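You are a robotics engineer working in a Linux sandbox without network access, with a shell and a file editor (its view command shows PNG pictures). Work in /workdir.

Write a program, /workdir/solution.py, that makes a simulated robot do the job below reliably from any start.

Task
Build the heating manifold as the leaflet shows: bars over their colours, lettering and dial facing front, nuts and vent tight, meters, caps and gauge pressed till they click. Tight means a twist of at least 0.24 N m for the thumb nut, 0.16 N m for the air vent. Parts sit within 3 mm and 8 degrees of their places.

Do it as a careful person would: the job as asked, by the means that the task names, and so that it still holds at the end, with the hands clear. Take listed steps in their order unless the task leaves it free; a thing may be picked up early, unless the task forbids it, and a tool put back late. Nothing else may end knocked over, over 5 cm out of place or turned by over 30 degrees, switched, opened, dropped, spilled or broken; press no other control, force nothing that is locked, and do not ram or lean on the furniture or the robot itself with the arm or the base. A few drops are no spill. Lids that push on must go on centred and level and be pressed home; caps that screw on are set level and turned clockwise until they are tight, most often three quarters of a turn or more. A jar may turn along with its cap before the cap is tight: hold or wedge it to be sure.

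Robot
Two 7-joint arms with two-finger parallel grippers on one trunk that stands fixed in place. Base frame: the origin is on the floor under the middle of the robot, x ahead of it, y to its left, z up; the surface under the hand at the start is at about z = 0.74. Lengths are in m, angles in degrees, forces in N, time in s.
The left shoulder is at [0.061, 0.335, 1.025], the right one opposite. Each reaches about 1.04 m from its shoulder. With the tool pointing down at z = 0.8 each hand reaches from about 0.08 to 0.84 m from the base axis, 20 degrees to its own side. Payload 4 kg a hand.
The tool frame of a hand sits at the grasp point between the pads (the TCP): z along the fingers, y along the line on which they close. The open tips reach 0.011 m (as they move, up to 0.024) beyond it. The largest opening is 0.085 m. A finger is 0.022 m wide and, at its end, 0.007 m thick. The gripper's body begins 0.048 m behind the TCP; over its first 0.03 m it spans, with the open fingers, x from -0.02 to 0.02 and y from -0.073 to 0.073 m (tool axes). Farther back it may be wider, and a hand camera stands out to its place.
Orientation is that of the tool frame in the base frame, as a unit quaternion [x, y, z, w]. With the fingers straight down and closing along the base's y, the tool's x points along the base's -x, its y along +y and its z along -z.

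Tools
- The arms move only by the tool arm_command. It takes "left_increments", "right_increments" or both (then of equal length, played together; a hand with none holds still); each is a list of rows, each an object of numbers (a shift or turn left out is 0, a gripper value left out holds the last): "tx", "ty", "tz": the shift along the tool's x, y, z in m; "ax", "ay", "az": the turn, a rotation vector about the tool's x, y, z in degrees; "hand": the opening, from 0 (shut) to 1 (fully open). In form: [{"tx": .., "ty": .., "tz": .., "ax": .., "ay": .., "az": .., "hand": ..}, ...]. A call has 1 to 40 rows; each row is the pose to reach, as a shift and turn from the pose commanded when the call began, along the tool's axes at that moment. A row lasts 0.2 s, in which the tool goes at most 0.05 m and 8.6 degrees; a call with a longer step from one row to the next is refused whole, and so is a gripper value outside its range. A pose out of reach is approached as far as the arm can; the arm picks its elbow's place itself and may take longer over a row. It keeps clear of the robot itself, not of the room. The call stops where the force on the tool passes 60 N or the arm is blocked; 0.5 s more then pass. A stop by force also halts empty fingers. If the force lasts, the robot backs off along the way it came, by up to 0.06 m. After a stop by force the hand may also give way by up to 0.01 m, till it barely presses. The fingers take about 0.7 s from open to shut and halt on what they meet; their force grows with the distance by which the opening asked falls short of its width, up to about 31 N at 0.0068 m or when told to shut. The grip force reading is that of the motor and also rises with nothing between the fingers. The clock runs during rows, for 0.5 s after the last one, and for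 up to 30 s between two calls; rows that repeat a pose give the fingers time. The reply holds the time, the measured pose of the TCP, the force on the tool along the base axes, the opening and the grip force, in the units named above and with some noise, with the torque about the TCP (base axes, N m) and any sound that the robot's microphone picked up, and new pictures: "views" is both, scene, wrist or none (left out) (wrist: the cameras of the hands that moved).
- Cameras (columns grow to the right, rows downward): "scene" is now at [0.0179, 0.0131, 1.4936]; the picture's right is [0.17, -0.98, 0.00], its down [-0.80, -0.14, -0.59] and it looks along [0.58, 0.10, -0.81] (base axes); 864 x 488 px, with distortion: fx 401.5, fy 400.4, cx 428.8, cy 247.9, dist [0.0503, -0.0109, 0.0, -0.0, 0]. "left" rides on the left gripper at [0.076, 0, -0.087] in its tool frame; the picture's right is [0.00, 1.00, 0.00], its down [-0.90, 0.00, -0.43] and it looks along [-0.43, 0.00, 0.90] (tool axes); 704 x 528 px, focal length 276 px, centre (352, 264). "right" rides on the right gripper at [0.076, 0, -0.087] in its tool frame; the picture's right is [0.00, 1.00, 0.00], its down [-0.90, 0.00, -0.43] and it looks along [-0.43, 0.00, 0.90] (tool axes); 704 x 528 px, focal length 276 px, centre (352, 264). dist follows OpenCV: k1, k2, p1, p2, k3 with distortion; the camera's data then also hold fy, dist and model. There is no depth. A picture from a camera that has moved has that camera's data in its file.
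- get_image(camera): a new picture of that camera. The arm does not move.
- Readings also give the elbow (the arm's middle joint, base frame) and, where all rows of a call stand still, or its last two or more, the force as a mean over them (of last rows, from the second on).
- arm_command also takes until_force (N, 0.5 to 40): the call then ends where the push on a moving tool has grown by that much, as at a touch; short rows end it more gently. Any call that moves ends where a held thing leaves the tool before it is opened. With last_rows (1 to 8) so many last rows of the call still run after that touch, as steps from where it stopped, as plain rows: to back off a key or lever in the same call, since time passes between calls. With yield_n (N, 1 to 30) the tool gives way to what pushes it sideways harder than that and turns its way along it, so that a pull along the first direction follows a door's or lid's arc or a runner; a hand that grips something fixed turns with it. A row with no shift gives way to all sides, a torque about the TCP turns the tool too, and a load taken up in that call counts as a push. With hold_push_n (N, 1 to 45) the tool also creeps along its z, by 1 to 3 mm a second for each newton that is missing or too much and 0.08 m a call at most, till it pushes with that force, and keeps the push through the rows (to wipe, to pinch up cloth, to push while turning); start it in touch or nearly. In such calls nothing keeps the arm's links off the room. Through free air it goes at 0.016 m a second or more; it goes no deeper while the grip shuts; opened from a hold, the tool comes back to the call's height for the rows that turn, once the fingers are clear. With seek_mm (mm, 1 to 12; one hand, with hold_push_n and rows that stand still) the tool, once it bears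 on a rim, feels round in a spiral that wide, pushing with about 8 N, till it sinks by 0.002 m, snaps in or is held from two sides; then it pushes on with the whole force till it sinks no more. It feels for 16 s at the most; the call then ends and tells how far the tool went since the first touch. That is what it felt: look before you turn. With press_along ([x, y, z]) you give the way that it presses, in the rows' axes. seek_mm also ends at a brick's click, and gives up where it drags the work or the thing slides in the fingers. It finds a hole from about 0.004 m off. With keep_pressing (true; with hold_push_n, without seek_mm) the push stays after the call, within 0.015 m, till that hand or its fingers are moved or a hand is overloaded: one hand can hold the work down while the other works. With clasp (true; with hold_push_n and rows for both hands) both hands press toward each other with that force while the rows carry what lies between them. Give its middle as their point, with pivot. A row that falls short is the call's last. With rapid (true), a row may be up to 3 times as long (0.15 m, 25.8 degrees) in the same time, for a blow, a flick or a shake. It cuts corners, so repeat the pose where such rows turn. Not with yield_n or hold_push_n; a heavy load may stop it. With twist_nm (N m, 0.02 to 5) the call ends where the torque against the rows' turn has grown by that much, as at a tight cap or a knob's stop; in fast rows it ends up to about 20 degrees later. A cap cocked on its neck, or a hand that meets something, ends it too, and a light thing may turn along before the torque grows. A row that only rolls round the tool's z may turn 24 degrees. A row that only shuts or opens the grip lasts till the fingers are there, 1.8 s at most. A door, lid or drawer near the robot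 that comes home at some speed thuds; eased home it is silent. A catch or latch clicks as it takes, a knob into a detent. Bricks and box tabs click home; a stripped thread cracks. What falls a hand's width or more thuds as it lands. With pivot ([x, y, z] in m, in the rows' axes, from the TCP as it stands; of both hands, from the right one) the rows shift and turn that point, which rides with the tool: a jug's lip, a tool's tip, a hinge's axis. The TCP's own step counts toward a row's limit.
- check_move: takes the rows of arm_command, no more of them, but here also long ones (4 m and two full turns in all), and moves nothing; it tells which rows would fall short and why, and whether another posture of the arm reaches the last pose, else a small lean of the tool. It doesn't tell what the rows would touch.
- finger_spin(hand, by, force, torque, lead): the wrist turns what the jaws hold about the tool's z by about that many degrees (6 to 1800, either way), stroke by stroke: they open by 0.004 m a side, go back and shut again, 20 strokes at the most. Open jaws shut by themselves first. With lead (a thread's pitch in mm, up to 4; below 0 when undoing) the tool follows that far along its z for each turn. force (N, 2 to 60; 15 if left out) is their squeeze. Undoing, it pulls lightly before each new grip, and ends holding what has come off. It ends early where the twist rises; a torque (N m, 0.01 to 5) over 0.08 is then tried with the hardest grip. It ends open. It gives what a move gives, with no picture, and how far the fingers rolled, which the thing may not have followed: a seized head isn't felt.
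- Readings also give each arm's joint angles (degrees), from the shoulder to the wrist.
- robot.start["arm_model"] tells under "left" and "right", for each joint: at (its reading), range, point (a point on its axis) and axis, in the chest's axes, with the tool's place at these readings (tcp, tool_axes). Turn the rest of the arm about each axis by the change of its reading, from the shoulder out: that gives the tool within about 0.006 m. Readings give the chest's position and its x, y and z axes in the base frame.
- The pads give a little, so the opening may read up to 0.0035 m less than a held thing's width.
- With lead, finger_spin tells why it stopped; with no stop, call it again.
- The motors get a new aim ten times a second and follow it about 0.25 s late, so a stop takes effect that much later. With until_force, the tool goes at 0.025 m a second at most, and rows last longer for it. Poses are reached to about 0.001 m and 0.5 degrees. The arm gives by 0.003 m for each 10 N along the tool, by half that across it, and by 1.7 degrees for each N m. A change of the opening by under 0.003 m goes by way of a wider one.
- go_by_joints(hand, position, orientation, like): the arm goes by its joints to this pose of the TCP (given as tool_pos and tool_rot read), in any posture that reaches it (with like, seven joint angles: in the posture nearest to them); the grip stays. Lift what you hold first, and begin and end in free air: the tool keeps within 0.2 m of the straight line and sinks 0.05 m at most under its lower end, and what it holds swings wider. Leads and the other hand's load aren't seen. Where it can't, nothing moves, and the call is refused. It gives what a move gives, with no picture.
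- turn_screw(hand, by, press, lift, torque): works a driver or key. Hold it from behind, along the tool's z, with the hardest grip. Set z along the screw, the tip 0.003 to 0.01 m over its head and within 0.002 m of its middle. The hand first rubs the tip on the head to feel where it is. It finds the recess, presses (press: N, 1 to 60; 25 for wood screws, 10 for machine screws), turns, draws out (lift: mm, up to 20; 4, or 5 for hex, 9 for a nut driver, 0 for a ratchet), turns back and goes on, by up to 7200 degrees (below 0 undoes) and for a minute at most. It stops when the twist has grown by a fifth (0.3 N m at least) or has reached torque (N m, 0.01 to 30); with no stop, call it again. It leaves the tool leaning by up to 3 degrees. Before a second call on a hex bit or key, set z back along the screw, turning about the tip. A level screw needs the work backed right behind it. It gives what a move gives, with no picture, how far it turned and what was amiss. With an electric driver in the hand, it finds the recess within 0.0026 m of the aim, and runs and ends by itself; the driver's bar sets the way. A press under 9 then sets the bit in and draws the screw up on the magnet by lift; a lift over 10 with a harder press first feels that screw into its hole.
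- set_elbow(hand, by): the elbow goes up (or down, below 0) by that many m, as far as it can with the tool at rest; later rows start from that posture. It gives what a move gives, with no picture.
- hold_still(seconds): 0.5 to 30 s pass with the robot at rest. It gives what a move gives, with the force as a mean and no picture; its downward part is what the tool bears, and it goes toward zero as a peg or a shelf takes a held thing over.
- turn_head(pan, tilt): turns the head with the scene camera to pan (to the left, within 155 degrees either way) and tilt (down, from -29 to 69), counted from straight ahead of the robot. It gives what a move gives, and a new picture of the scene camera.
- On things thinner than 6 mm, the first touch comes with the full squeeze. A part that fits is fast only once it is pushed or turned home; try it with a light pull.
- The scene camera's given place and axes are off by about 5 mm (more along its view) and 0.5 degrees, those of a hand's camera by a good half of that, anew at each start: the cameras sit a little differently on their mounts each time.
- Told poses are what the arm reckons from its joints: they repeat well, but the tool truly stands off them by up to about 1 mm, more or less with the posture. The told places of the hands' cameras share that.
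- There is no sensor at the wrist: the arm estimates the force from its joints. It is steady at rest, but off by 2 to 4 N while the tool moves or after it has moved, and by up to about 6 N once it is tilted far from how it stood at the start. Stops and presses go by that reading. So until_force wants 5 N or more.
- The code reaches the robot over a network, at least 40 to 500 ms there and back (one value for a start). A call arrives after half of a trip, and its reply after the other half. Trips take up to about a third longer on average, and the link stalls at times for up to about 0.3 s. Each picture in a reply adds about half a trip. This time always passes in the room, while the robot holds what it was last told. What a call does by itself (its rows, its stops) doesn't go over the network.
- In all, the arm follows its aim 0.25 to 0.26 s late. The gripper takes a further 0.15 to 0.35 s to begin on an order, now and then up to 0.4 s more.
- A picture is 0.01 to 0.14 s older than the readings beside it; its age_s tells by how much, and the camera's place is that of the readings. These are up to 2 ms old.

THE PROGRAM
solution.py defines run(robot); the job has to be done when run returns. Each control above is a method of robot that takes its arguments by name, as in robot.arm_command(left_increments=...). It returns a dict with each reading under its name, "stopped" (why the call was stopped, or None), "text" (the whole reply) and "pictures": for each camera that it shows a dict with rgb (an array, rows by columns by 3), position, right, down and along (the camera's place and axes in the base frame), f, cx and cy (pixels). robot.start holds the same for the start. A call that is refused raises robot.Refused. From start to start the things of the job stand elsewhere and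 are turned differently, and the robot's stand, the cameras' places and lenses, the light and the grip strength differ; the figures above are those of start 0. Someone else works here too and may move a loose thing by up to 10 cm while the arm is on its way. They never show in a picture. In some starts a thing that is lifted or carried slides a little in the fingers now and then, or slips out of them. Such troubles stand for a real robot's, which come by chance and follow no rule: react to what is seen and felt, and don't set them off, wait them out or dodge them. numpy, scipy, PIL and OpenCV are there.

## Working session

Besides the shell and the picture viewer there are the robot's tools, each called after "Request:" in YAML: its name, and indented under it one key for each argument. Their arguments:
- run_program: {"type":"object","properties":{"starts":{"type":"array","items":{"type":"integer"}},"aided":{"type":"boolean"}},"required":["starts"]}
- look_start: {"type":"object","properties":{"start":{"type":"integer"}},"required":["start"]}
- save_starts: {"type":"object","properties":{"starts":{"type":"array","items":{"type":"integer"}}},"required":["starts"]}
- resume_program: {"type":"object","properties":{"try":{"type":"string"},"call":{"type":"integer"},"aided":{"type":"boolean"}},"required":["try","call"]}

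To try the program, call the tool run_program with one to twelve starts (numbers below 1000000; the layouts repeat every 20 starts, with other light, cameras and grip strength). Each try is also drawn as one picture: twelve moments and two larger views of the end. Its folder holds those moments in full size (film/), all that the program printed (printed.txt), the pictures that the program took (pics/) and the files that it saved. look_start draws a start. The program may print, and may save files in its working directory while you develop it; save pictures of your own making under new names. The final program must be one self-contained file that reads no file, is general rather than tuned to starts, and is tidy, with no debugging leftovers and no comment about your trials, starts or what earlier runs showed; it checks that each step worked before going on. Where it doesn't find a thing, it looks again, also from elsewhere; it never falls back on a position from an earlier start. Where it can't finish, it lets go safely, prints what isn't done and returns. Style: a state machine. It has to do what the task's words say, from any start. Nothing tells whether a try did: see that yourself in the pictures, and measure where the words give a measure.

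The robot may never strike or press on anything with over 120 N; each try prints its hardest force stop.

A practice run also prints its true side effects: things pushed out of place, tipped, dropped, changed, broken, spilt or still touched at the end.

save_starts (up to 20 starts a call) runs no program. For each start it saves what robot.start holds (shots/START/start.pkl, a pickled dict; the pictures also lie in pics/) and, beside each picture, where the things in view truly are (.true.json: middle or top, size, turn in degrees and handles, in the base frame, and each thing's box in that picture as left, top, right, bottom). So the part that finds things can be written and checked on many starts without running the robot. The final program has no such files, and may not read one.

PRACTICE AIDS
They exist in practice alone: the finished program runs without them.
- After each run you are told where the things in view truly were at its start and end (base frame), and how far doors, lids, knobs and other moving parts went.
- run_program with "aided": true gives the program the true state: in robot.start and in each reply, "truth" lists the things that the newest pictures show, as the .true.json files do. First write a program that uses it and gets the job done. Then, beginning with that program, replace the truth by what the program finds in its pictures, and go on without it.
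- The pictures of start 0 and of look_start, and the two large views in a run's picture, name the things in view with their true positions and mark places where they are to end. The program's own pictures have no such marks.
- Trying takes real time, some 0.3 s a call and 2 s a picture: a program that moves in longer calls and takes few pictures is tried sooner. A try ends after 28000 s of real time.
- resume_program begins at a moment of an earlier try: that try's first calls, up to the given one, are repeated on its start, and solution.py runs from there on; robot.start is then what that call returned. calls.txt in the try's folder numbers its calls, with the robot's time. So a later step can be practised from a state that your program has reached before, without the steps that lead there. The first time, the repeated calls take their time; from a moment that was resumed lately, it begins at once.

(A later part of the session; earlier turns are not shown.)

```bash
cd /workdir && cat src/c_vision.py
```

```text
# ----------------------------------------------------------------------------
# Pictures: finding things by their colours and fitting shapes to their edges
# ----------------------------------------------------------------------------

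def camera_place(picture):
    axes = Rotation.from_matrix(np.array([picture["right"], picture["down"], picture["along"]]).T)
    return frame(axes.as_matrix(), 1000 * np.array(picture["position"]))


class View:
    """A picture, the place of its camera, and the shapes that stand in the way, each with its pose."""

    def __init__(self, picture, place, blockers=(), bench_tint=None):
        self.place, self.blockers = place, list(blockers)
        self.focal = np.array([picture["f"], picture.get("fy", picture["f"])])
        self.centre = np.array([picture["cx"], picture["cy"]]) - 0.5
        self.dist = np.array(picture.get("dist", np.zeros(5)), float)
        rgb = np.float32(picture["rgb"])
        self.size = np.array(rgb.shape[1::-1])
        self.lab = cv2.GaussianBlur(cv2.cvtColor(rgb / 255, cv2.COLOR_RGB2Lab), (0, 0), 0.6)
        logs = np.log(cv2.GaussianBlur(rgb, (0, 0), 0.7) + 4)
        tints = logs[..., ::2] - logs[..., 1:2]
        if bench_tint is None:
            pixels, shown = self.sees(carry(inv(place), dots(range(280, 700, 10), range(-500, 500, 10), [BENCH_Z])))
            bench_tint = np.median(self.read(tints, pixels[shown]), 0)
        self.bench_tint = bench_tint
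        red, blue = np.moveaxis(tints - bench_tint, 2, 0)
        self.colours = {"bench": (abs(red) < 0.07) & (abs(blue) < 0.11),
                        "wood": (red > 0.06) & (red < 0.35) & (blue < 0.0),
                        "grey": (red < 0.03) & (red > -0.3) & (blue > 0.11) & (blue < 0.5),
                        "glass": (red < 0.2) & (blue > 0.06) & (blue < 0.5),
                        "blue": (blue > 0.5) | (red < -0.3) & (blue > 0.3),
                        "red": (red > 0.3) & (blue > -0.2),
                        "brass": blue < -0.25}
        self.light = self.lab[..., 0] / np.median(self.lab[..., 0][self.colours["bench"]])
        self.colours["black"] = self.colours["grey"] | self.colours["bench"] & (self.light < 0.45)

    def read(self, image, pixels):
        columns, rows = np.moveaxis(np.clip(np.rint(pixels), 0, self.size - 1).astype(int), -1, 0)
        return image[rows, columns]

    def pixels(self, points):
        """Pixels of points given in the camera's frame."""
        flat = points[..., :2] / np.maximum(points[..., 2:], 1.0)
        if self.dist.any():
            r2 = np.minimum((flat ** 2).sum(-1, keepdims=True), 4.0)
            flat = flat * (1 + r2 * (self.dist[0] + r2 * (self.dist[1] + r2 * self.dist[4])))
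        return self.centre + self.focal * flat

    def project(self, points):
        return self.pixels(carry(inv(self.place), points))

    def scale(self, place):
        """Pixels to the mm at this pose."""
        return self.focal[0] / norm(place[:3, 3] - self.place[:3, 3])

    def sees(self, points, blockers=()):
        """Pixels of points given in the camera's frame, and which of them are in plain sight."""
        pixels = self.pixels(points)
        shown = (points[:, 2] > 10) & (pixels > 3).all(1) & (pixels < self.size - 4).all(1)
        for shape, place in self.blockers + list(blockers):
            relative = inv(place) @ self.place
            shown[shown] = shape.entry(relative[:3, 3], carry(relative, points[shown]), 1.0) == 1
        return pixels, shown

    def cover(self, shapes, grown=0):
        """The pixels that the shapes cover, grown by so many pixels."""
        mask = np.zeros(self.size[::-1], np.uint8)
        for shape, place in shapes:
            for prism in shape.prisms:
                corners = carry(inv(self.place) @ place, prism.corners)
                if corners[:, 2].min() > 5:
                    cv2.fillConvexPoly(mask, cv2.convexHull(np.int32(np.rint(self.pixels(corners)))), 1)
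        return cv2.dilate(mask, cv2.getStructuringElement(cv2.MORPH_ELLIPSE, (2 * grown + 1,) * 2)) > 0

    def clear(self, shapes=()):
        """The pixels that neither the hands nor these shapes cover."""
        mask = ~self.cover(self.blockers, 4) & ~self.cover(shapes, 2)
        mask[[0, -1]] = mask[:, [0, -1]] = False
        return mask

    def outline(self, shape, relative, blockers=()):
        """The visible edge points of a shape at `relative` to the camera, their pixels and normals."""
        points, tangents = shape.edges(inv(relative)[:3, 3])
        pixels, shown = self.sees(carry(relative, points), blockers)
        points, tangents, pixels = points[shown], tangents[shown], pixels[shown]
        run = self.pixels(carry(relative, points + 0.5 * tangents)) - pixels
        return points, pixels, run[:, ::-1] * [1, -1] / np.maximum(norm(run, axis=1), 1e-9)[:, None]

    def nearest_edges(self, pixels, normals, reach):
        """How far along each normal the picture has an edge, and how clear it is (0 to 1)."""
        steps = np.arange(-reach - 1, reach + 1.01, 0.5)
        spots = np.float32(pixels[:, None] + steps[None, :, None] * normals[:, None])
        profile = cv2.remap(self.lab, spots, None, cv2.INTER_LINEAR, borderMode=cv2.BORDER_REPLICATE)
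        slope = norm(profile[:, 2:] - profile[:, :-2], axis=2)
        middle, steps = slope[:, 1:-1], steps[2:-2]
        peak = (middle >= slope[:, :-2]) & (middle >= slope[:, 2:])
        best = np.argmax(peak * middle * np.exp(-(steps / reach) ** 2), 1)
        rows = np.arange(len(best))
        a, b, c = slope[rows, best], slope[rows, best + 1], slope[rows, best + 2]
        offsets = steps[best] + 0.25 * (a - c) / np.minimum(a - 2 * b + c, -1e-6)
        return np.clip(offsets, -reach, reach), peak[rows, best] * b * b / (b * b + 9)


def align(shape, terms, spread, farthest, blockers=()):
    """Fit unknowns x so that the shape's edges lie on those of the pictures, up to `farthest` pixels off.

    Each term is a view and a function of x that gives the shape's pose in its camera's frame.
    Returns x and the share of the edges that found a match.
    """
    x, weights = np.zeros(len(spread)), 1 / np.maximum(spread, 1e-4) ** 2
    for reach in [*farthest * 0.75 ** np.arange(np.log(1.7 / farthest) / np.log(0.75)), 1.5, 1.5]:
        slopes, offsets, clear = [], [], []
        for view, relative in terms:
            points, pixels, normals = view.outline(shape, relative(x), blockers)
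            if len(points):
                offset, clearness = view.nearest_edges(pixels, normals, reach)
                shifts = [view.pixels(carry(relative(x + 0.01 * unit), points)) - pixels for unit in np.eye(len(x))]
                slopes.append((np.array(shifts) * normals).sum(2).T / 0.01)
                offsets.append(offset)
                clear.append(clearness)
        if sum(map(len, offsets)) < 12:
            return x, 0.0
        trust = np.concatenate([each * min(1, 50 / len(each)) for each in clear])
        slopes, offsets, clear = np.vstack(slopes), np.concatenate(offsets), np.concatenate(clear)
        step = np.zeros(len(x))
        for _ in range(6):
            weighted = slopes.T * (trust / (1 + ((offsets - slopes @ step) / (0.3 * reach)) ** 2))
            step = np.linalg.solve(weighted @ slopes + np.diag(weights), weighted @ offsets - weights * x)
        x = x + step
    return x, np.mean(clear * (np.abs(offsets - slopes @ step) < 1.2))


def fit(views, shape, place, spread, reach, blockers=()):
    """The pose within about `reach` of `place` at which the shape matches best, and how well.

    `spread` tells how unsure x, y, z, yaw, pitch and roll are, in the shape's own axes.
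    """
    terms = [(view, lambda x, start=inv(view.place) @ place: start @ pose(*x)) for view in views]
    x, quality = align(shape, terms, spread, max(4.0, reach * views[0].scale(place)), blockers)
    return place @ pose(*x), quality


def best_fit(views, shape, places, *arguments):
    return max((fit(views, shape, place, *arguments) for place in places), key=lambda result: result[1])


def colour_share(sights, colour, points):
    """For each row of points, the share that has this colour; a sight is a view and its clear pixels."""
    seen = hits = 0
    for view, clear in sights:
        pixels = view.project(points)
        shown = view.read(clear, pixels)
        seen, hits = seen + shown.sum(-1), hits + (shown & view.read(view.colours[colour], pixels)).sum(-1)
    return hits / np.maximum(seen, 0.6 * points.shape[-2])


def candidates(sights, kind, rests, spots, least):
    """The best poses of a kind by its colours, trying each resting pose at each spot."""
    rows = []
    for number, rest in enumerate(rests):
        paint = [(colour, carry(rest, points)) for colour, points in kind.paint]
        chosen = spots[colour_share(sights, paint[0][0], spots[:, None] + paint[0][1][::5]) > least / 2]
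        scores = np.mean([colour_share(sights, colour, chosen[:, None] + points) for colour, points in paint], 0)
        rows.append(np.c_[scores, np.full(len(scores), number), chosen + rest[:3, 3]][scores >= least])
    rows, places = np.vstack(rows), []
    while len(rows) and len(places) < 12:
        best = rows[np.argmax(rows[:, 0])]
        distances = norm(rows[:, 2:] - best[2:], axis=1)
        as_good = rows[(distances < 14) & (rows[:, 0] > best[0] - 0.02)]
        number = as_good[np.argmin(norm(as_good[:, 2:] - as_good[:, 2:].mean(0), axis=1)), 1]
        places.append(frame(rests[int(number)][:3, :3], as_good[as_good[:, 1] == number, 2:].mean(0)))
        rows = rows[distances > 0.7 * kind.shape.radius]
    return places


def sense(view, kind, place):
    """How well the sides that face the camera look as they should, from -1 to 1; 0 if none does."""
    votes = []
    for sign in kind.signs:
        face = inv(view.place) @ place @ sign.place
        facing = -face[:3, 2] @ face[:3, 3] / norm(face[:3, 3])
        pixels, shown = view.sees(carry(face, np.r_[hoops(4, 0), hoops(8, 0), hoops(sign.rim, 0)]))
        light = view.read(view.light, pixels)
        ratio = np.median(light[:16]) / (np.median(light[16:]) if sign.rim else 1)
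        if facing > 0.15 and shown.mean() > 0.8:
            votes.append(min(1, (facing - 0.15) / 0.3) * np.clip(min(ratio - sign.least, sign.most - ratio) / 0.15, -1, 1))
    return np.mean(votes) if votes else 0.0


def stands_out(view, clear, kind, place):
    """How well the kind at this pose matches a patch of its colour with bare bench around it (0 to 1)."""
    scale = view.scale(place)
    inner, outer = (view.cover([(kind.shape, place)], int(grown)) for grown in (1.5 + scale, 3 + 3.5 * scale))
    ring = outer & ~inner
    bare = (ring & clear & view.colours["bench"]).sum() / max((ring & clear).sum(), 0.5 * ring.sum(), 1)
    colour, points = kind.paint[0]
    points = carry(place, points)[None]
    own, bench = (colour_share([(view, clear)], each, points)[0] for each in (colour, "bench"))
    return min(bare, (own + max(own, 1 - bench)) / 2)


class Scan:
    """A view made ready for rating many poses at once: how far off the known shapes are, and how its edges run."""

    def __init__(self, view, shapes):
        self.view, self.depth = view, np.full(view.size[::-1] // 2, 1000.0)
        for shape, place in view.blockers + shapes:
            rows, columns = np.nonzero(view.cover([(shape, place)], 2)[::2, ::2])
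            ends = 1000 * np.c_[(2 * np.c_[columns, rows] - view.centre) / view.focal, np.ones(len(rows))]
            relative = inv(place) @ view.place
            depths = 1000 * shape.entry(relative[:3, 3], carry(relative, ends), 0.5)
            self.depth[rows, columns] = np.minimum(self.depth[rows, columns], depths)
        self.depth = cv2.resize(self.depth, view.size, interpolation=cv2.INTER_NEAREST)
        self.depth[[0, -1]] = self.depth[:, [0, -1]] = 0
        down, right = np.gradient(view.lab, axis=(0, 1))
        squares = ((down - 1j * right) ** 2).sum(2)
        squares /= abs(squares) + 4
        self.grain = np.dstack([squares.real, squares.imag])    # the edges' direction, at twice its angle

    def sees(self, points):
        pixels = self.view.pixels(points)
        return pixels, points[..., 2] < self.view.read(self.depth, pixels)

    def colours(self, kind, places):
        """For each pose, the share of the kind's paint that is in sight, and the share that looks as it should."""
        relative, seen, hits = inv(self.view.place) @ places, 0, 0
        paint = [(colour, points[::len(points) // 12 + 1]) for colour, points in kind.paint if colour != "bench"]
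        for colour, points in paint:
            pixels, shown = self.sees(points @ relative[:, :3, :3].transpose(0, 2, 1) + relative[:, None, :3, 3])
            seen, hits = seen + shown.mean(1), hits + (shown & self.view.read(self.view.colours[colour], pixels)).mean(1)
        return np.array([seen, hits]) / len(paint)

    def edges(self, shape, places, blur):
        """The same for the shape's edges, which may be off by about `blur` pixels."""
        relative, some = inv(self.view.place) @ places, slice(None, None, len(shape.points) // 250 + 1)
        turns, shifts = relative[:, :3, :3], relative[:, :3, 3]
        owners, numbers = np.nonzero(shape.facing(-np.einsum("kij,ki->kj", turns, shifts), some))
        points, runs = (np.einsum("kij,kj->ki", turns[owners], each[some][numbers]) for each in (shape.points, shape.tangents))
        pixels, shown = self.sees(points + shifts[owners])
        runs = self.view.pixels(points + shifts[owners] + runs) - pixels
        angles = 2 * np.arctan2(runs[:, 1], runs[:, 0])
        grain = self.view.read(cv2.GaussianBlur(self.grain, (0, 0), blur), pixels) * np.hypot(1, 0.6 * blur)
        hits = np.clip(grain[:, 0] * np.cos(angles) + grain[:, 1] * np.sin(angles), -0.2, 1)
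        return np.array([np.bincount(owners, each, len(places)) for each in (shown, shown * hits)]) / np.bincount(owners)


def scattered(random, count, shift, turn):
    """Random poses with these spreads of position and of yaw, pitch and roll."""
    places = np.tile(np.eye(4), (count, 1, 1))
    places[:, :3, :3] = Rotation.from_euler("ZYX", random.normal(0, turn, (count, 3)), degrees=True).as_matrix()
    places[:, :3, 3] = random.normal(0, shift, (count, 3))
    return places


def hunt(scans, kind, spots):
    """The poses of any tilt at which a kind may lie, by random trials from the spots that close in on the best."""
    def share(ratings):
        seen, hits = np.sum(ratings, 0)
        return hits / np.maximum(seen, 1.5)

    def rate(places, blur=None):
        colours = share([scan.colours(kind, places @ inv(middle)) for scan in scans])
        return colours + (2 * share([scan.edges(kind.shape, places @ inv(middle), blur) for scan in scans]) if blur else 0)

    random, low, high = np.random.default_rng(0), kind.shape.corners.min(0), kind.shape.corners.max(0)
    middle, swing = pose(*(low + high) / 2), 120 / np.maximum(np.roll(high - low, 1), np.roll(high - low, -1))[::-1]
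    places = scattered(random, len(spots), 0, (999, 12, 999) if (high - low)[0] > 100 else 999)
    places[:, :3, 3] = spots
    colours = rate(places)
    places = places[colours > min(0.6, np.quantile(colours, 0.998))][:20000]
    scores = rate(places, 3)
    for count, step, blur in ((400, 2.5, 3), (250, 2, 3), (150, 2, 2), (100, 1.5, 2), (60, 1, 1.4), (40, 1, 1), (30, 0.6, 1)):
        places = places[np.argsort(-scores)[:count]]
        changes = scattered(random, 16 * len(places), step, step * swing).reshape(-1, 16, 4, 4)
        changes[:, 0] = np.eye(4)
        trials = places[:, None] @ changes
        rated = rate(trials.reshape(-1, 4, 4), blur).reshape(-1, 16)
        places, scores = trials[np.arange(len(trials)), rated.argmax(1)], rated.max(1)
    distinct = []
    for place in places[np.argsort(-scores)]:
        if len(distinct) < 4 and all(norm((place - other)[:3, 3]) > 8 or (inv(other) @ place)[2, 2] < 0.8 for other in distinct):
            distinct.append(place)
    hunt.scores=np.sort(scores)[::-1]
    return [[place @ flip @ inv(middle) for flip in (pose(), pose(pitch=180), pose(yaw=180))] for place in distinct]
```

```bash
cd /workdir && cat src/d_bench.py
```

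```text
# ----------------------------------------------------------------------------
# What stands on the bench
# ----------------------------------------------------------------------------

CELL = 5                 # of the height map
LEVELS = (0, 12, 17, 28, 73, 83)   # of the bench, the bracket's plate, the rack, the stand, the bars and their ports
NOWHERE = pose(2000)     # stands for the pose of what has not been seen yet


@dataclass(eq=False)
class Thing:
    kind: Kind
    place: np.ndarray
    holder: "Thing" = None          # the bracket, rack or stand with which it goes; itself if it lies on one by chance

    def root(self):
        return self.holder or self

    def footprint(self):
        return cv2.convexHull(np.float32(carry(self.place, self.kind.shape.corners)[:, :2]))

    def overlaps(self, other):
        return cv2.intersectConvexConvex(self.footprint(), other.footprint())[0] > 100

    def right_way_round(self, view, known):
        """This thing or its twin, as the picture tells, or else as it was known to be."""
        if not self.kind.twin:
            return self
        twin = Thing(self.kind.twin[0], self.place @ self.kind.twin[1])
        return max((self, twin), key=lambda thing: sense(view, thing.kind, thing.place) + 0.4 * any(
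            old.kind is thing.kind and alike(old.place, thing.place, 15, 90 if old.kind.repeat else 180) for old in known))

    def blends(self, other, view):
        """Whether the two cover much the same part of a picture."""
        hulls = [cv2.convexHull(np.float32(view.project(carry(thing.place, thing.kind.shape.corners))))
                 for thing in (self, other)]
        return cv2.intersectConvexConvex(*hulls)[0] > 0.5 * min(map(cv2.contourArea, hulls))


def turns(kind, step):
    return [pose(yaw=yaw) for yaw in np.arange(0, kind.repeat or 1, step)]


def spun(kind, place):
    """The pose changed about the thing's middle in the ways that its colours may not tell apart."""
    middle = pose(*kind.paint[0][1].mean(0)[:2])
    span = norm(carry(inv(middle), kind.shape.corners)[:, :2], axis=1).max()
    step = 180 if kind.part is STRAP else min(20, 500 / span)
    return [place @ middle @ turn @ inv(middle) for turn in turns(kind, step)]


def fit_part(views, kind, places, spread, blockers):
    """A part's best fit. A strap is also tried farther along itself, since its long edges match anywhere."""
    best = best_fit(views, kind.shape, places, spread, 4, blockers)
    if kind.part is STRAP:
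        best = best_fit(views, kind.shape, [best[0] @ pose(x) for x in (0, -6, 6)], spread, 4, blockers)
    return best


def cells(points):
    """Column and row of each point in the height map."""
    return np.int32(np.clip(np.rint(points[:, :2] / CELL) + [0, 200], 0, [239, 399]))


class Bench:
    def __init__(self):
        self.leaflet, self.bracket, self.rack = NOWHERE, Thing(BRACKET, NOWHERE), Thing(RACK, NOWHERE)
        bars = [Thing(kind, raised(NOWHERE, STAND_Z), Thing(STAND, NOWHERE)) for kind in (RED_BAR, BLUE_BAR)]
        self.things = [self.bracket, self.rack, *bars, *(bar.holder for bar in bars),
                       *(Thing(kind, NOWHERE @ slot, self.rack) for kind, slot in RACKED)]
        self.missing = [self.rack, *(bar.holder for bar in bars)]   # holders that have to be found
        self.astray = set()                                         # parts that may have fallen over

    def located(self):
        return [thing for thing in self.things if thing.root() not in self.missing]

    def shapes(self, *without):
        return [(thing.kind.shape, thing.place) for thing in self.located() if thing not in without]

    def loose(self):
        return [thing for thing in self.things if thing.kind.grips and not thing.holder]

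    def shift(self, thing, place):
        """Note a thing's new pose; all that goes with it follows. Returns the change."""
        change = place @ inv(thing.place)
        for other in self.things:
            if other.root() is thing.root():
                other.place = change @ other.place
        return change

    # -- room

    def floor(self, step):
        """Spots of the bench that the leaflet, the boxes and the walls leave free."""
        spots = dots(range(-660, 76, step), range(-620, 612, step), [0])
        return carry(self.leaflet, spots[(spots[:, 0] < -8) | (abs(spots[:, 1]) > 218)])

    def relief(self, *without):
        """A map of how high things reach."""
        heights = np.full((400, 240), BENCH_Z, np.float32)
        solids = [carry(place, prism.corners) for shape, place in self.shapes(*without) + [(LEAFLET_STEPS, self.leaflet)]
                  for prism in shape.prisms]
        for corners in sorted(solids, key=lambda corners: corners[:, 2].max()):
            cv2.fillConvexPoly(heights, cv2.convexHull(cells(corners)), float(corners[:, 2].max()))
        return heights

    def free_spots(self, thing):
        """A few places with room around them, as near to both arms as may be."""
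        room = CELL * cv2.distanceTransform(np.uint8(self.relief(thing) <= BENCH_Z), cv2.DIST_L2, 5)
        spots = dots(range(350, 700, 10), range(-350, 351, 10), [BENCH_Z])
        room = room[tuple(cells(spots).T[::-1])] - norm(thing.kind.shape.corners[:, :2], axis=1).max()
        cost = norm(abs(spots[:, :2]) + [-60, 335], axis=1) + 5 * np.maximum(70 - room, 0)
        chosen = []
        for spot in spots[room > 20][np.argsort(cost[room > 20])]:
            if len(chosen) < 3 and all(norm(spot - other) > 110 for other in chosen):
                chosen.append(spot)
        return chosen

    def way_out(self, thing):
        """The pose nearby at which a thing has the most room on the level that it rests on."""
        room = CELL * cv2.distanceTransform(np.uint8(self.relief(thing) < thing.place[2, 3] + 5), cv2.DIST_L2, 5)
        outline = carry(thing.place, thing.kind.shape.skin)
        shifts = np.vstack([hoops(distance, 0) @ pose(yaw=yaw)[:3, :3] for distance in (15, 25, 40) for yaw in (0, 15, 30)])
        scores = [min(room[tuple(cells(outline + shift).T[::-1])].min(), 35) - 0.1 * norm(shift) for shift in shifts]
        return pose(*shifts[np.argmax(scores)]) @ thing.place

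    def gaps(self, shape, place, *without):
        """How far the hand's shape at this pose stays from each thing near it."""
        gaps = [LEAFLET.shape.gap(carry(inv(self.leaflet) @ place, shape.skin)).min()]
        extent = norm(shape.corners @ place[:2, :3].T, axis=1).max()
        for other, where in self.shapes(*without):
            if apart(place, where) < other.radius + extent:
                relative = inv(where) @ place
                gaps.append(min(other.gap(carry(relative, shape.skin)).min(),
                                shape.gap(carry(inv(relative), other.skin)).min()))
        return np.array(gaps)

    # -- finding things

    def clear(self, view, *without):
        """The pixels that no known thing but these covers."""
        return view.clear(self.shapes(*without) + [(Shape(LEAFLET.shape.drawn), self.leaflet)])

    def find_missing(self, views):
        """Look for the missing holders, each as a whole with what it holds."""
        for root in list(self.missing):
            group = [(thing.kind, inv(root.place) @ thing.place) for thing in self.things if thing.root() is root]
            shape = sum((kind.shape.moved(place) for kind, place in group[1:]), group[0][0].shape.moved(group[0][1]))
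            paint = [(colour, carry(place, points)) for kind, place in group if kind.shape.radius > 100
                     for colour, points in kind.paint]
            whole = Kind("whole", shape, paint, 360 if root is self.bracket else 180)
            sights = [(view, self.clear(view, *self.loose())) for view in views]
            fits = [best_fit([min(views, key=lambda view: apart(view.place, place))], shape,
                             [place, place @ pose(yaw=180)], (6, 6, 0, 3), 12, self.shapes(*self.loose()))
                    for place in [root.place, *candidates(sights, whole, turns(whole, 5), self.floor(7), 0.55)[:3]]]
            place, quality = max(fits, key=lambda result: result[1])
            if quality > 0.55:
                self.shift(root, place)
                self.missing.remove(root)

    def track(self, view, thing, reach, blockers=()):
        """Fit a large thing to a picture, within `reach` of its known pose; returns the change, or None."""
        place, quality = fit([view], thing.kind.shape, thing.place, (reach / 2, reach / 2, 1, reach / 8), reach,
                             self.shapes(thing) + list(blockers))
        return self.shift(thing, place) if quality > 0.38 else None

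    def match(self, view, thing, spread, heights=(0,)):
        """Where a picture shows a part in a holder near its known pose, or that much higher; None if it doesn't."""
        kind, (colour, points) = thing.kind, thing.kind.paint[0]
        best, least = None, 0.3
        for height, yaw in itertools.product(heights, (0, 20, -20) if kind.repeat == 60 else (0,)):
            place, quality = fit([view], kind.shape, thing.place @ pose(z=height, yaw=yaw),
                                 (*spread, 6 * bool(kind.repeat)), 4, self.shapes(thing))
            score = quality * colour_share([(view, view.clear())], colour, carry(place, points)) - 0.08 * bool(height)
            if score > least:
                best, least = place, score
        return best

    def check_rack(self, view, kinds):
        """Look whether parts of these kinds stand in their holes."""
        for kind, slot in RACKED:
            thing = Thing(kind, self.rack.place @ slot, self.rack)
            vacant = all(apart(thing.place, other.place) > 15 for other in self.things)
            if kind in kinds and vacant and self.match(view, thing, (2, 2, 0)) is not None:
                self.things.append(thing)

    def guesses(self, view, clear):
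        """Kinds and poses that the colours of a picture suggest. Fallen parts are only told from nearby."""
        spots = self.floor(3)
        busy = cv2.dilate(np.uint8(clear & ~view.colours["bench"]), np.ones((5, 5)))
        spots = spots[view.read(busy, view.project(spots + [0, 0, 12])) > 0]
        distances = norm(spots - view.place[:3, 3], axis=1)
        for kind in (*SCATTERED, *(kind for kind in (METER, VENT, GAUGE, *FALLEN) if kind.part in self.astray)):
            near = distances < (520 if kind in SCATTERED else min(420, 1.7 * (view.place[2, 3] - BENCH_Z)))
            rests = turns(kind, 4 if kind.part is STRAP else 12 if kind.repeat > 60 else 60)
            for place in candidates([(view, clear)], kind, rests, spots[near], 0.55):
                yield from ((kind, seed) for seed in spun(kind, place))

    def notice(self, view):
        """Bring the loose parts up to date with a picture; returns those that it shows."""
        known, clear = self.shapes(*self.loose()), self.clear(view, *self.loose())
        for thing in self.loose():
            if colour_share([(view, clear)], "bench", carry(thing.place, thing.kind.paint[0][1])) > 0.7:
                self.things.remove(thing)
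        loose, found = self.loose(), []
        for kind, place in [(old.kind, old.place) for old in loose] + [*self.guesses(view, clear)]:
            whole = view.sees(carry(inv(view.place) @ place, kind.shape.skin[::3]))[1].mean() > 0.8
            if whole and stands_out(view, clear, kind, place) > 0.5:
                place, quality = fit_part([view], kind, [place], (3, 3, 0, 10 * bool(kind.repeat)), known)
                distinct = stands_out(view, clear, kind, place)
                least = 0.6 if kind.part is STRAP and STRAP in self.astray else 0.7
                if quality > 0.5 and distinct > least and quality + distinct > least + 0.7:
                    thing = Thing(kind, place).right_way_round(view, loose)
                    familiar = any(old.kind is thing.kind and apart(old.place, place) < 5 for old in loose)
                    found.append((quality + distinct + 0.1 * sense(view, thing.kind, thing.place) + 0.05 * familiar, thing))
        fresh = []
        for _, thing in sorted(found, key=lambda entry: -entry[0]):
            rivals = fresh + [old for old in loose if thing.kind.righting and old.kind.part is not thing.kind.part]
            if not any(thing.overlaps(other) or thing.blends(other, view) for other in rivals):
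                fresh.append(thing)
        self.things = [old for old in self.things if old not in loose or not any(map(old.overlaps, fresh))] + fresh
        return fresh

    def find_perched(self, views, part, around, reach=130):
        """Look in several pictures for a part that lies anyhow, as on something or against it."""
        known, found = self.shapes(), []
        scans = [Scan(view, known + [(LEAFLET.shape, self.leaflet)]) for view in views]
        spots = np.random.default_rng(0).uniform((-reach, -reach, 0), (reach, reach, 1), (150000, 3)) + [*around[:2], 0]
        tops = cv2.dilate(self.relief(), np.ones((9, 9)))[tuple(cells(spots).T[::-1])] + 35
        spots[:, 2] = BENCH_Z + 8 + spots[:, 2] * (tops - BENCH_Z - 8)
        for places in hunt(scans, part, spots):
            place, quality = fit_part(views, part, places, (3, 3, 3, 10 * bool(part.repeat), 10, 10), known)
            seen, hits = np.array([scan.colours(part, place[None])[:, 0] for scan in scans]).T
            edges=np.array([scan.edges(part.shape, place[None],1)[:, 0] for scan in scans]).sum(0)
            found.append((quality, hits.sum()/max(seen.sum(),1e-3), np.sort(seen)[-2], edges[1]/max(edges[0],1.5), place))
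        return found
```

```bash
cd /workdir && cat src/e_arm.py src/f_plan.py
```

```text
# ----------------------------------------------------------------------------
# The arms
# ----------------------------------------------------------------------------

MOUNT = pose(76.3, 0, -86.5, pitch=-25.5) @ pose(yaw=90)   # the hand camera in the tool frame, as told
FARTHEST, NEAREST = 722.0, 270.0                           # of the wrist from the shoulder


class Setback(Exception):
    """A step did not go as planned."""


def course(stops, speed):
    """Rows of x, y, z, yaw, lean and roll from the first stop through the others, easing in and out of each leg."""
    rows = [stops[0]]
    for stop in stops[1:]:
        here = rows[-1]
        count = max(norm((stop - here)[:3]) / speed, norm((stop - here)[3:]) / 7.0)
        if count > 0.02:
            paces = np.ones(int(np.ceil(count + 0.8)))
            paces[[0, -1]] = 0.6
            rows += [here + share * (stop - here) for share in np.cumsum(paces) / paces.sum()]
    return np.array(rows)


def thinned(poses):
    """The way from the first pose on, with further poses wherever a step is too long for one row."""
    result = []
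    for last, tool in zip(poses, poses[1:]):
        turn, shift = Rotation.from_matrix(last[:3, :3].T @ tool[:3, :3]).as_rotvec(), (tool - last)[:3, 3]
        count = int(max(np.degrees(norm(turn)) / 8.0, norm(shift) / 47.0)) + 1
        result += [frame(last[:3, :3] @ Rotation.from_rotvec(turn * share).as_matrix(), last[:3, 3] + shift * share)
                   for share in np.arange(1, count + 1) / count]
    return result or poses


def expect_free(reply):
    if reply["stopped"]:
        raise Setback(reply["stopped"])


class Arm:
    def __init__(self, robot, side):
        self.robot, self.side = robot, side
        self.sign = 1 if side == "left" else -1
        model = robot.start["arm_model"][side]
        chest = frame(np.array(robot.start["chest axes"]).T, 1000 * np.array(robot.start["chest position"]))
        self.shoulder, elbow, wrist, tcp = carry(chest, 1000 * np.array([*model["point"][1::2], model["tcp"]]))
        self.upper, self.fore, self.hand = norm(elbow - self.shoulder), norm(wrist - elbow), norm(tcp - wrist)
        self.mount, self.bench_tint = MOUNT, None
        self.datum = np.zeros(3)    # the told position less the one that agrees with BENCH_Z
        self.calibrated = self.parked = self.clicked = False
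        self.read(robot.start)

    def read(self, reply):
        self.reply = reply
        rotation = Rotation.from_quat(reply[self.side + "_tool_rot"])
        self.tool = frame(rotation.as_matrix(), 1000 * np.array(reply[self.side + "_tool_pos"]) - self.datum)
        self.width = 1000 * reply[self.side + "_gripper_width"]
        self.joints = reply[self.side + "_joint angles"]
        self.clicked |= "snap" in str(reply.get("heard"))
        return reply

    def call(self, control, **arguments):
        self.parked = False
        try:
            return self.read(getattr(self.robot, control)(**arguments))
        except self.robot.Refused as refusal:
            raise Setback(f"{control} was refused: {refusal}")

    def view(self):
        """The hand camera's picture of the last reply."""
        picture = self.reply["pictures"][self.side]
        tool = frame((camera_place(picture) @ inv(MOUNT))[:3, :3], self.tool[:3, 3])
        view = View(picture, tool @ self.mount, [(gripper_shape(round(self.width), False), tool)], self.bench_tint)
        self.bench_tint = view.bench_tint
        return view

    # -- reach

    def wrist(self, tool):
        return tool[:3, 3] - self.hand * tool[:3, 2] - self.shoulder

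    def winding(self, tool):
        """The hand's yaw from the arm's plane, 0 to 360; the last joint's stop lies at 0."""
        return (yaw_of(tool) - heading(self.wrist(tool))) % 360

    def wrist_angles(self, tool):
        """The last three joint angles at a pose, with the elbow on top."""
        wrist, upper, fore = self.wrist(tool), self.upper, self.fore
        reach = np.clip(norm(wrist), NEAREST / 2, FARTHEST)
        bend = np.degrees(np.arccos((reach ** 2 - upper ** 2 - fore ** 2) / (2 * upper * fore)))
        lift = np.degrees(np.arccos(wrist[2] / norm(wrist))
                          - np.arccos((reach ** 2 + upper ** 2 - fore ** 2) / (2 * reach * upper)))
        hand = pose(yaw=heading(wrist), pitch=lift + bend).T @ tool
        return heading(hand[:2, 2]), tilt_of(hand), heading([hand[2, 0], -hand[2, 1]])

    def within_reach(self, tool, about=None):
        """The pose tilted about a point (the TCP) just enough to be reached, and that tilt."""
        about = tool[:3, 3] if about is None else about
        outward = pose(*about, heading(about - self.shoulder))
        tilted, tilt = tool, 0.0
        while norm(self.wrist(tilted)) > FARTHEST and tilt < 50:
            tilt += 0.25
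            tilted = outward @ pose(pitch=-tilt) @ inv(outward) @ tool
        return tilted, tilt

    def coordinates(self, tool=None):
        """x, y, z, yaw, lean and roll of a pose or of the hand, with the yaw counted so as not to cross the stop."""
        winding = 180 - self.sign * self.joints[6] if tool is None else self.winding(tool)
        tool = self.tool if tool is None else tool
        yaw, pitch, roll = Rotation.from_matrix((tool @ pose(pitch=180))[:3, :3]).as_euler("ZYX", degrees=True)
        near = heading(self.wrist(tool)) + winding
        return np.array([*tool[:3, 3], near + wrap(yaw - near), -pitch, roll])

    # -- motion

    def follow(self, poses, opening=None, **options):
        """Go through the poses, one row each."""
        while poses:
            rows = []
            for tool in poses[:40]:
                step = inv(self.tool) @ tool
                turn = Rotation.from_matrix(step[:3, :3]).as_rotvec(degrees=True)
                if norm(turn) > 160:
                    break
                rows.append(dict(zip(("tx", "ty", "tz", "ax", "ay", "az"), map(float, [*step[:3, 3] / 1000, *turn]))))
                if opening is not None:
                    rows[-1]["hand"] = float(min(opening / FULL_OPENING, 1))
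            poses = poses[len(rows):]
            extras = {key: value for key, value in options.items() if key != "views" or not poses}
            if self.call("arm_command", **{self.side + "_increments": rows}, **extras)["stopped"]:
                break
        return self.reply

    def travel(self, target, clearance, cruise, depth, **options):
        """Go to the target, or above it, keeping the TCP over the height that `clearance` asks of each pose.

        The hand turns and crosses nearly upright, no deeper in than x = `depth`, and no lower than `cruise`;
        where that is None, as low as may be.
        """
        def needed(stop):
            return clearance(self.within_reach(tool_pose(*stop[:2], max(stop[2], BENCH_Z + 150), *stop[3:]))[0])

        self.raise_elbow()
        here, there = self.coordinates(), self.coordinates(target)
        there[2] = max(there[2], needed(there))
        corners = [np.r_[min(depth, stop[0]), stop[1:4], np.clip(stop[4:], -15, 15)] for stop in (here, there)]
        if norm((there - here)[:2]) < 50 and abs(wrap(there[3] - here[3])) < 20:
            corners, cruise, there[3] = [], 0.0, here[3] + wrap(there[3] - here[3])
        way = course([here, *corners, there], 38)
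        between = [0.0, *map(needed, (way[1:] + way[:-1]) / 2), 0.0]
        lows = np.max([list(map(needed, way)), between[1:], between[:-1]], 0)
        if cruise is None:
            lows[0], lows[-1], way[:, 2] = max(lows[0], here[2]), there[2], min(here[2], there[2])
        else:
            lows[1:-1] = np.maximum(lows[1:-1], cruise)
        rows = np.arange(len(way))
        way[:, 2] = np.maximum(way[:, 2], (lows - 24 * np.maximum(abs(rows[:, None] - rows) - 0.5, 0)).max(1))
        stops = [*course([here, way[0]], 38)[1:], *way[1:], *course([way[-1], there], 38)[1:]]
        poses = thinned([self.tool] + [self.within_reach(tool_pose(*stop))[0] for stop in stops])
        expect_free(self.follow(poses, **options))
        if not alike(self.tool, poses[-1], 9, 3):
            raise Setback(f"the {self.side} arm fell short of its goal")

    def line(self, target, speed, about=None, **options):
        """Straight to the target, tilted about a point if it is out of reach."""
        here, there = self.coordinates(), self.coordinates(self.within_reach(target, about)[0])
        there[3] = here[3] + wrap(there[3] - here[3])
        poses = [tool_pose(*stop) for stop in course([here, there], speed)]
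        return self.follow(poses[1:] or poses, **options)

    def grip(self, opening, **options):
        return self.follow([self.tool], opening, **options)

    def raise_elbow(self):
        """Keep the elbow above the line from shoulder to wrist, away from walls."""
        if abs(self.joints[2]) > 25:
            self.call("set_elbow", hand=self.side, by=0.3)


# ----------------------------------------------------------------------------
# The leaflet's steps, and choosing an arm and a grip for each move
# ----------------------------------------------------------------------------

@dataclass(eq=False)
class Job:
    name: str
    kind: Kind
    base: "Job"             # whose part carries this one; None for the bracket
    seat: np.ndarray        # in the frame of that part
    entry: float            # it may first touch this far above its seat
    short: float = 4.5      # and it is on once it is this near
    clicks: bool = False
    twist: float = 0.0      # N m that it has to resist once it is screwed tight
    thread: float = 0.0     # it rests this far above its seat before it is screwed down
    thing: Thing = None     # the part, once it is set on
    turning: bool = False   # it has been turned onto its thread
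    fast: bool = False      # it has clicked, is tight or needs neither
    sure: bool = False      # it has been seen or felt there since
    done: bool = False


def leaflet_jobs():
    red = Job("red bar", RED_BAR, None, pose(0, -ROW_Y, CRADLE_Z), 22)
    blue = Job("blue bar", BLUE_BAR, None, pose(0, ROW_Y, CRADLE_Z), 22)
    studs, ports = list(enumerate((-STUD_X, STUD_X), 1)), list(enumerate(PORT_X[:3], 1))
    return [red, blue,
            *(Job(f"strap {n}", STRAP, None, pose(x, 0, 66, 90), 27, 2.0) for n, x in studs),
            *(Job(f"thumb nut {n}", NUT, None, pose(x, 0, 81.7), 17, twist=0.24, thread=7.5) for n, x in studs),
            *(Job(f"insert {n}", INSERT, blue, pose(x, 0, 31, 30), 13) for n, x in ports),
            *(Job(f"cap {n}", CAP, blue, pose(x, 0, 30), 32, clicks=True) for n, x in ports),
            Job("air vent", VENT, blue, pose(PORT_X[3], 0, 32), 13, twist=0.16, thread=4.9),
            *(Job(f"meter {n}", METER, red, pose(x, 0, 32, 30), 13, clicks=True) for n, x in ports),
            *(Job(f"collar {n}", COLLAR, red, pose(x, 0, 30), 62) for n, x in ports),
            Job("gauge", GAUGE, red, pose(PORT_X[3], 0, 32), 13, clicks=True)]


@dataclass(eq=False)
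class Plan:
    arm: Arm
    thing: Thing
    grip: Grip
    goal: np.ndarray        # the thing's pose as it is let go
    result: Thing = None    # what then stands on the bench or in stock; None on the manifold
    swing: int = 0          # how far the hand can turn it to either side


def same_poses(kind, place):
    """The poses at which a kind is as it is at this one."""
    return [place @ pose(yaw=yaw) for yaw in range(0, 360, kind.repeat or 15)]


def squeezed(held, grip):
    """The pose in the tool's frame that a part takes as the fingers centre and square it."""
    pinch = (grip.place @ grip.pinch())[:3, 3]
    turn = Rotation.align_vectors([[0, 1, 0]], [held[:3, :3] @ grip.place[:3, 1]])[0].as_matrix() @ held[:3, :3]
    return frame(turn, carry(held, pinch) * [1, 0, 1] - turn @ pinch)


def reach_in(kind, grip):
    """How far the hand has to back out of a grip to be clear of the part."""
    points = carry(inv(grip.place), kind.shape.skin)
    return gripper_tip(grip.width) - points[abs(points[:, 0]) < 20, 2].min() + 5


def posture_cost(arm, tool, rise, most_tilt):
    """How awkward a pose is for an arm that must also reach `rise` higher; infinite if it cannot."""
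    wrist = arm.wrist(tool)
    across = max(0.0, -arm.sign * tool[1, 3], -arm.sign * (wrist + arm.shoulder)[1])
    ahead = (wrist + arm.shoulder)[0] - across / 2
    if across > 270 or ahead < 100 or not NEAREST < norm(wrist) < FARTHEST + 40 or not 35 <= arm.winding(tool) <= 325:
        return np.inf
    twist, nod, spin = arm.wrist_angles(tool)
    tilt = arm.within_reach(raised(tool, rise))[1] / most_tilt
    if tilt > 1 or abs(twist) > 100 or not 20 <= nod <= 112 or abs(spin) > 145:
        return np.inf
    return 20 * tilt + 80 * tilt ** 2 + (spin / 60) ** 2 + (twist / 40) ** 2 + (across / 100) ** 2


class Planner:
    """Weighs the ways to take one thing and to set it down. Tool poses that have failed count against a way."""

    def __init__(self, bench, arms, thing, failed):
        self.bench, self.arms, self.thing, self.failed = bench, arms, thing, failed
        self.known = {}

    def crowding(self, grip, tool):
        hand = gripper_shape(grip.opening)
        if carry(tool, hand.corners)[:, 2].min() < BENCH_Z + 1:
            return np.inf
        gaps = self.bench.gaps(hand, tool, self.thing)
        return np.inf if gaps.min() < 1 else 0.5 * (np.maximum(9 - gaps, 0) ** 2).sum()

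    def cost(self, arm, grip, place, rise, most_tilt):
        tool = place @ grip.place
        key = (arm, grip.opening, rise, most_tilt, np.int32(np.rint(tool * 50)).tobytes())
            cost = posture_cost(arm, tool, rise, most_tilt)
            if cost < np.inf:
                failures = sum(other is arm and alike(tool, where, 25, 25) for other, where in self.failed)
                cost += self.crowding(grip, tool) + (60 * failures if failures < 2 else np.inf)
            self.known[key] = cost

    def best(self, grips, goals, rise):
        """The best plan among the grips and the goals, each a pose and what results there; or None."""
        least, best = np.inf, None
        for grip, arm in itertools.product(sorted(grips, key=lambda grip: grip.cost), self.arms):
            if grip.cost >= least:
                break
            first = grip.cost + self.cost(arm, grip, self.thing.place, 15, 8)
            for goal, result in goals:
                if first < least and (total := first + self.cost(arm, grip, goal, rise, 3.5)) < least:
                    least, best = total, Plan(arm, self.thing, grip, goal, result)
        return best

    def to_seat(self, seat, rise):
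        kind = self.thing.kind
        return self.best(kind.grips, [(goal, None) for goal in same_poses(kind, seat)], rise)

    def righting_cost(self, kind, place):
        """How awkward it is to right a part on the spot."""
        goals = [pose(*place[:3, 3], yaw) @ kind.righting.release for yaw in range(0, 360, 30)]
        return min(grip.cost + self.cost(arm, grip, place, 15, 8) + min(self.cost(arm, grip, goal, 15, 3.5) for goal in goals)
                   for grip in kind.righting.grips for arm in self.arms)

    def to_bench(self, way):
        """A move to a free spot, if possible such that the next one can be made from there."""
        results = [Thing(way.result, pose(*spot, yaw)) for spot in self.bench.free_spots(self.thing)
                   for yaw in range(0, 360, 30)]
        handy = [result for result in results if not way.result.righting or self.righting_cost(way.result, result.place) < 60]
        plans = (self.best(way.grips, [(result.place @ way.release, result) for result in choice], 15)
                 for choice in (handy, results))
        return next(filter(None, plans), None)

    def next_move(self, seat, rise):
        """Straight to the seat if that can be done, else turned upright or brought to a better spot."""
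        thing, kind = self.thing, self.thing.kind
        if kind.righting:
            thing.place = min(same_poses(kind, thing.place), key=lambda place: self.righting_cost(kind, place))
        plan = self.to_bench(kind.righting) if kind.righting else self.to_seat(seat, rise)
        cramped = plan and kind.righting and self.crowding(plan.grip, thing.place @ plan.grip.place) > 8 and all(
            norm(spot - thing.place[:3, 3]) > 25 for spot in self.bench.free_spots(thing))
        if (not plan or cramped or thing.holder is thing) and kind not in (RED_BAR, BLUE_BAR):
            return self.aside() or plan or self.to_drag()
        return plan

    def aside(self):
        """A move to a free spot, the same way up."""
        return self.to_bench(Way(self.thing.kind.grips, pose(), self.thing.kind))

    def to_drag(self):
        """For a thing that leaves no room for a grip: the shut fingers press on its top and draw it into the open."""
        kind, goal = self.thing.kind, self.bench.way_out(self.thing)
        touches = grips(0, kind.shape.corners[:, 2].max(), leans=(0, 15, -15), slack=0)
        middle = pose(*kind.paint[0][1].mean(0)[:2])
        return self.best([replace(grip, place=middle @ grip.place) for grip in touches], [(goal, self.thing)], 15)

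    def in_place(self):
        """A grip on the thing where it sits."""
        return self.best(self.thing.kind.grips, [(self.thing.place, None)], 0)

    def to_turn(self):
        """The grip on a round thing that allows the longest strokes about its axis."""
        plans, spot = [], self.thing.place[:3, 3]
        for arm, grip in itertools.product(self.arms, self.thing.kind.grips):
            if abs(wrap(yaw_of(grip.place) - 180)) < 1:
                grip, place = replace(grip, opening=round(grip.width + 9)), pose(*spot, heading(spot - arm.shoulder))
                costs = np.cumsum([sum(self.cost(arm, grip, place @ pose(yaw=side * yaw), 0, 2.5) for side in (1, -1))
                                   for yaw in range(0, 76, 15)])
                steps = np.isfinite(costs).sum() - 1
                if steps >= 2:
                    plans.append((grip.cost + costs[steps] / steps / 4 - 10 * steps, Plan(arm, self.thing, grip, place, swing=15 * steps)))
        return min(plans, key=lambda entry: entry[0], default=(0, None))[1]
```

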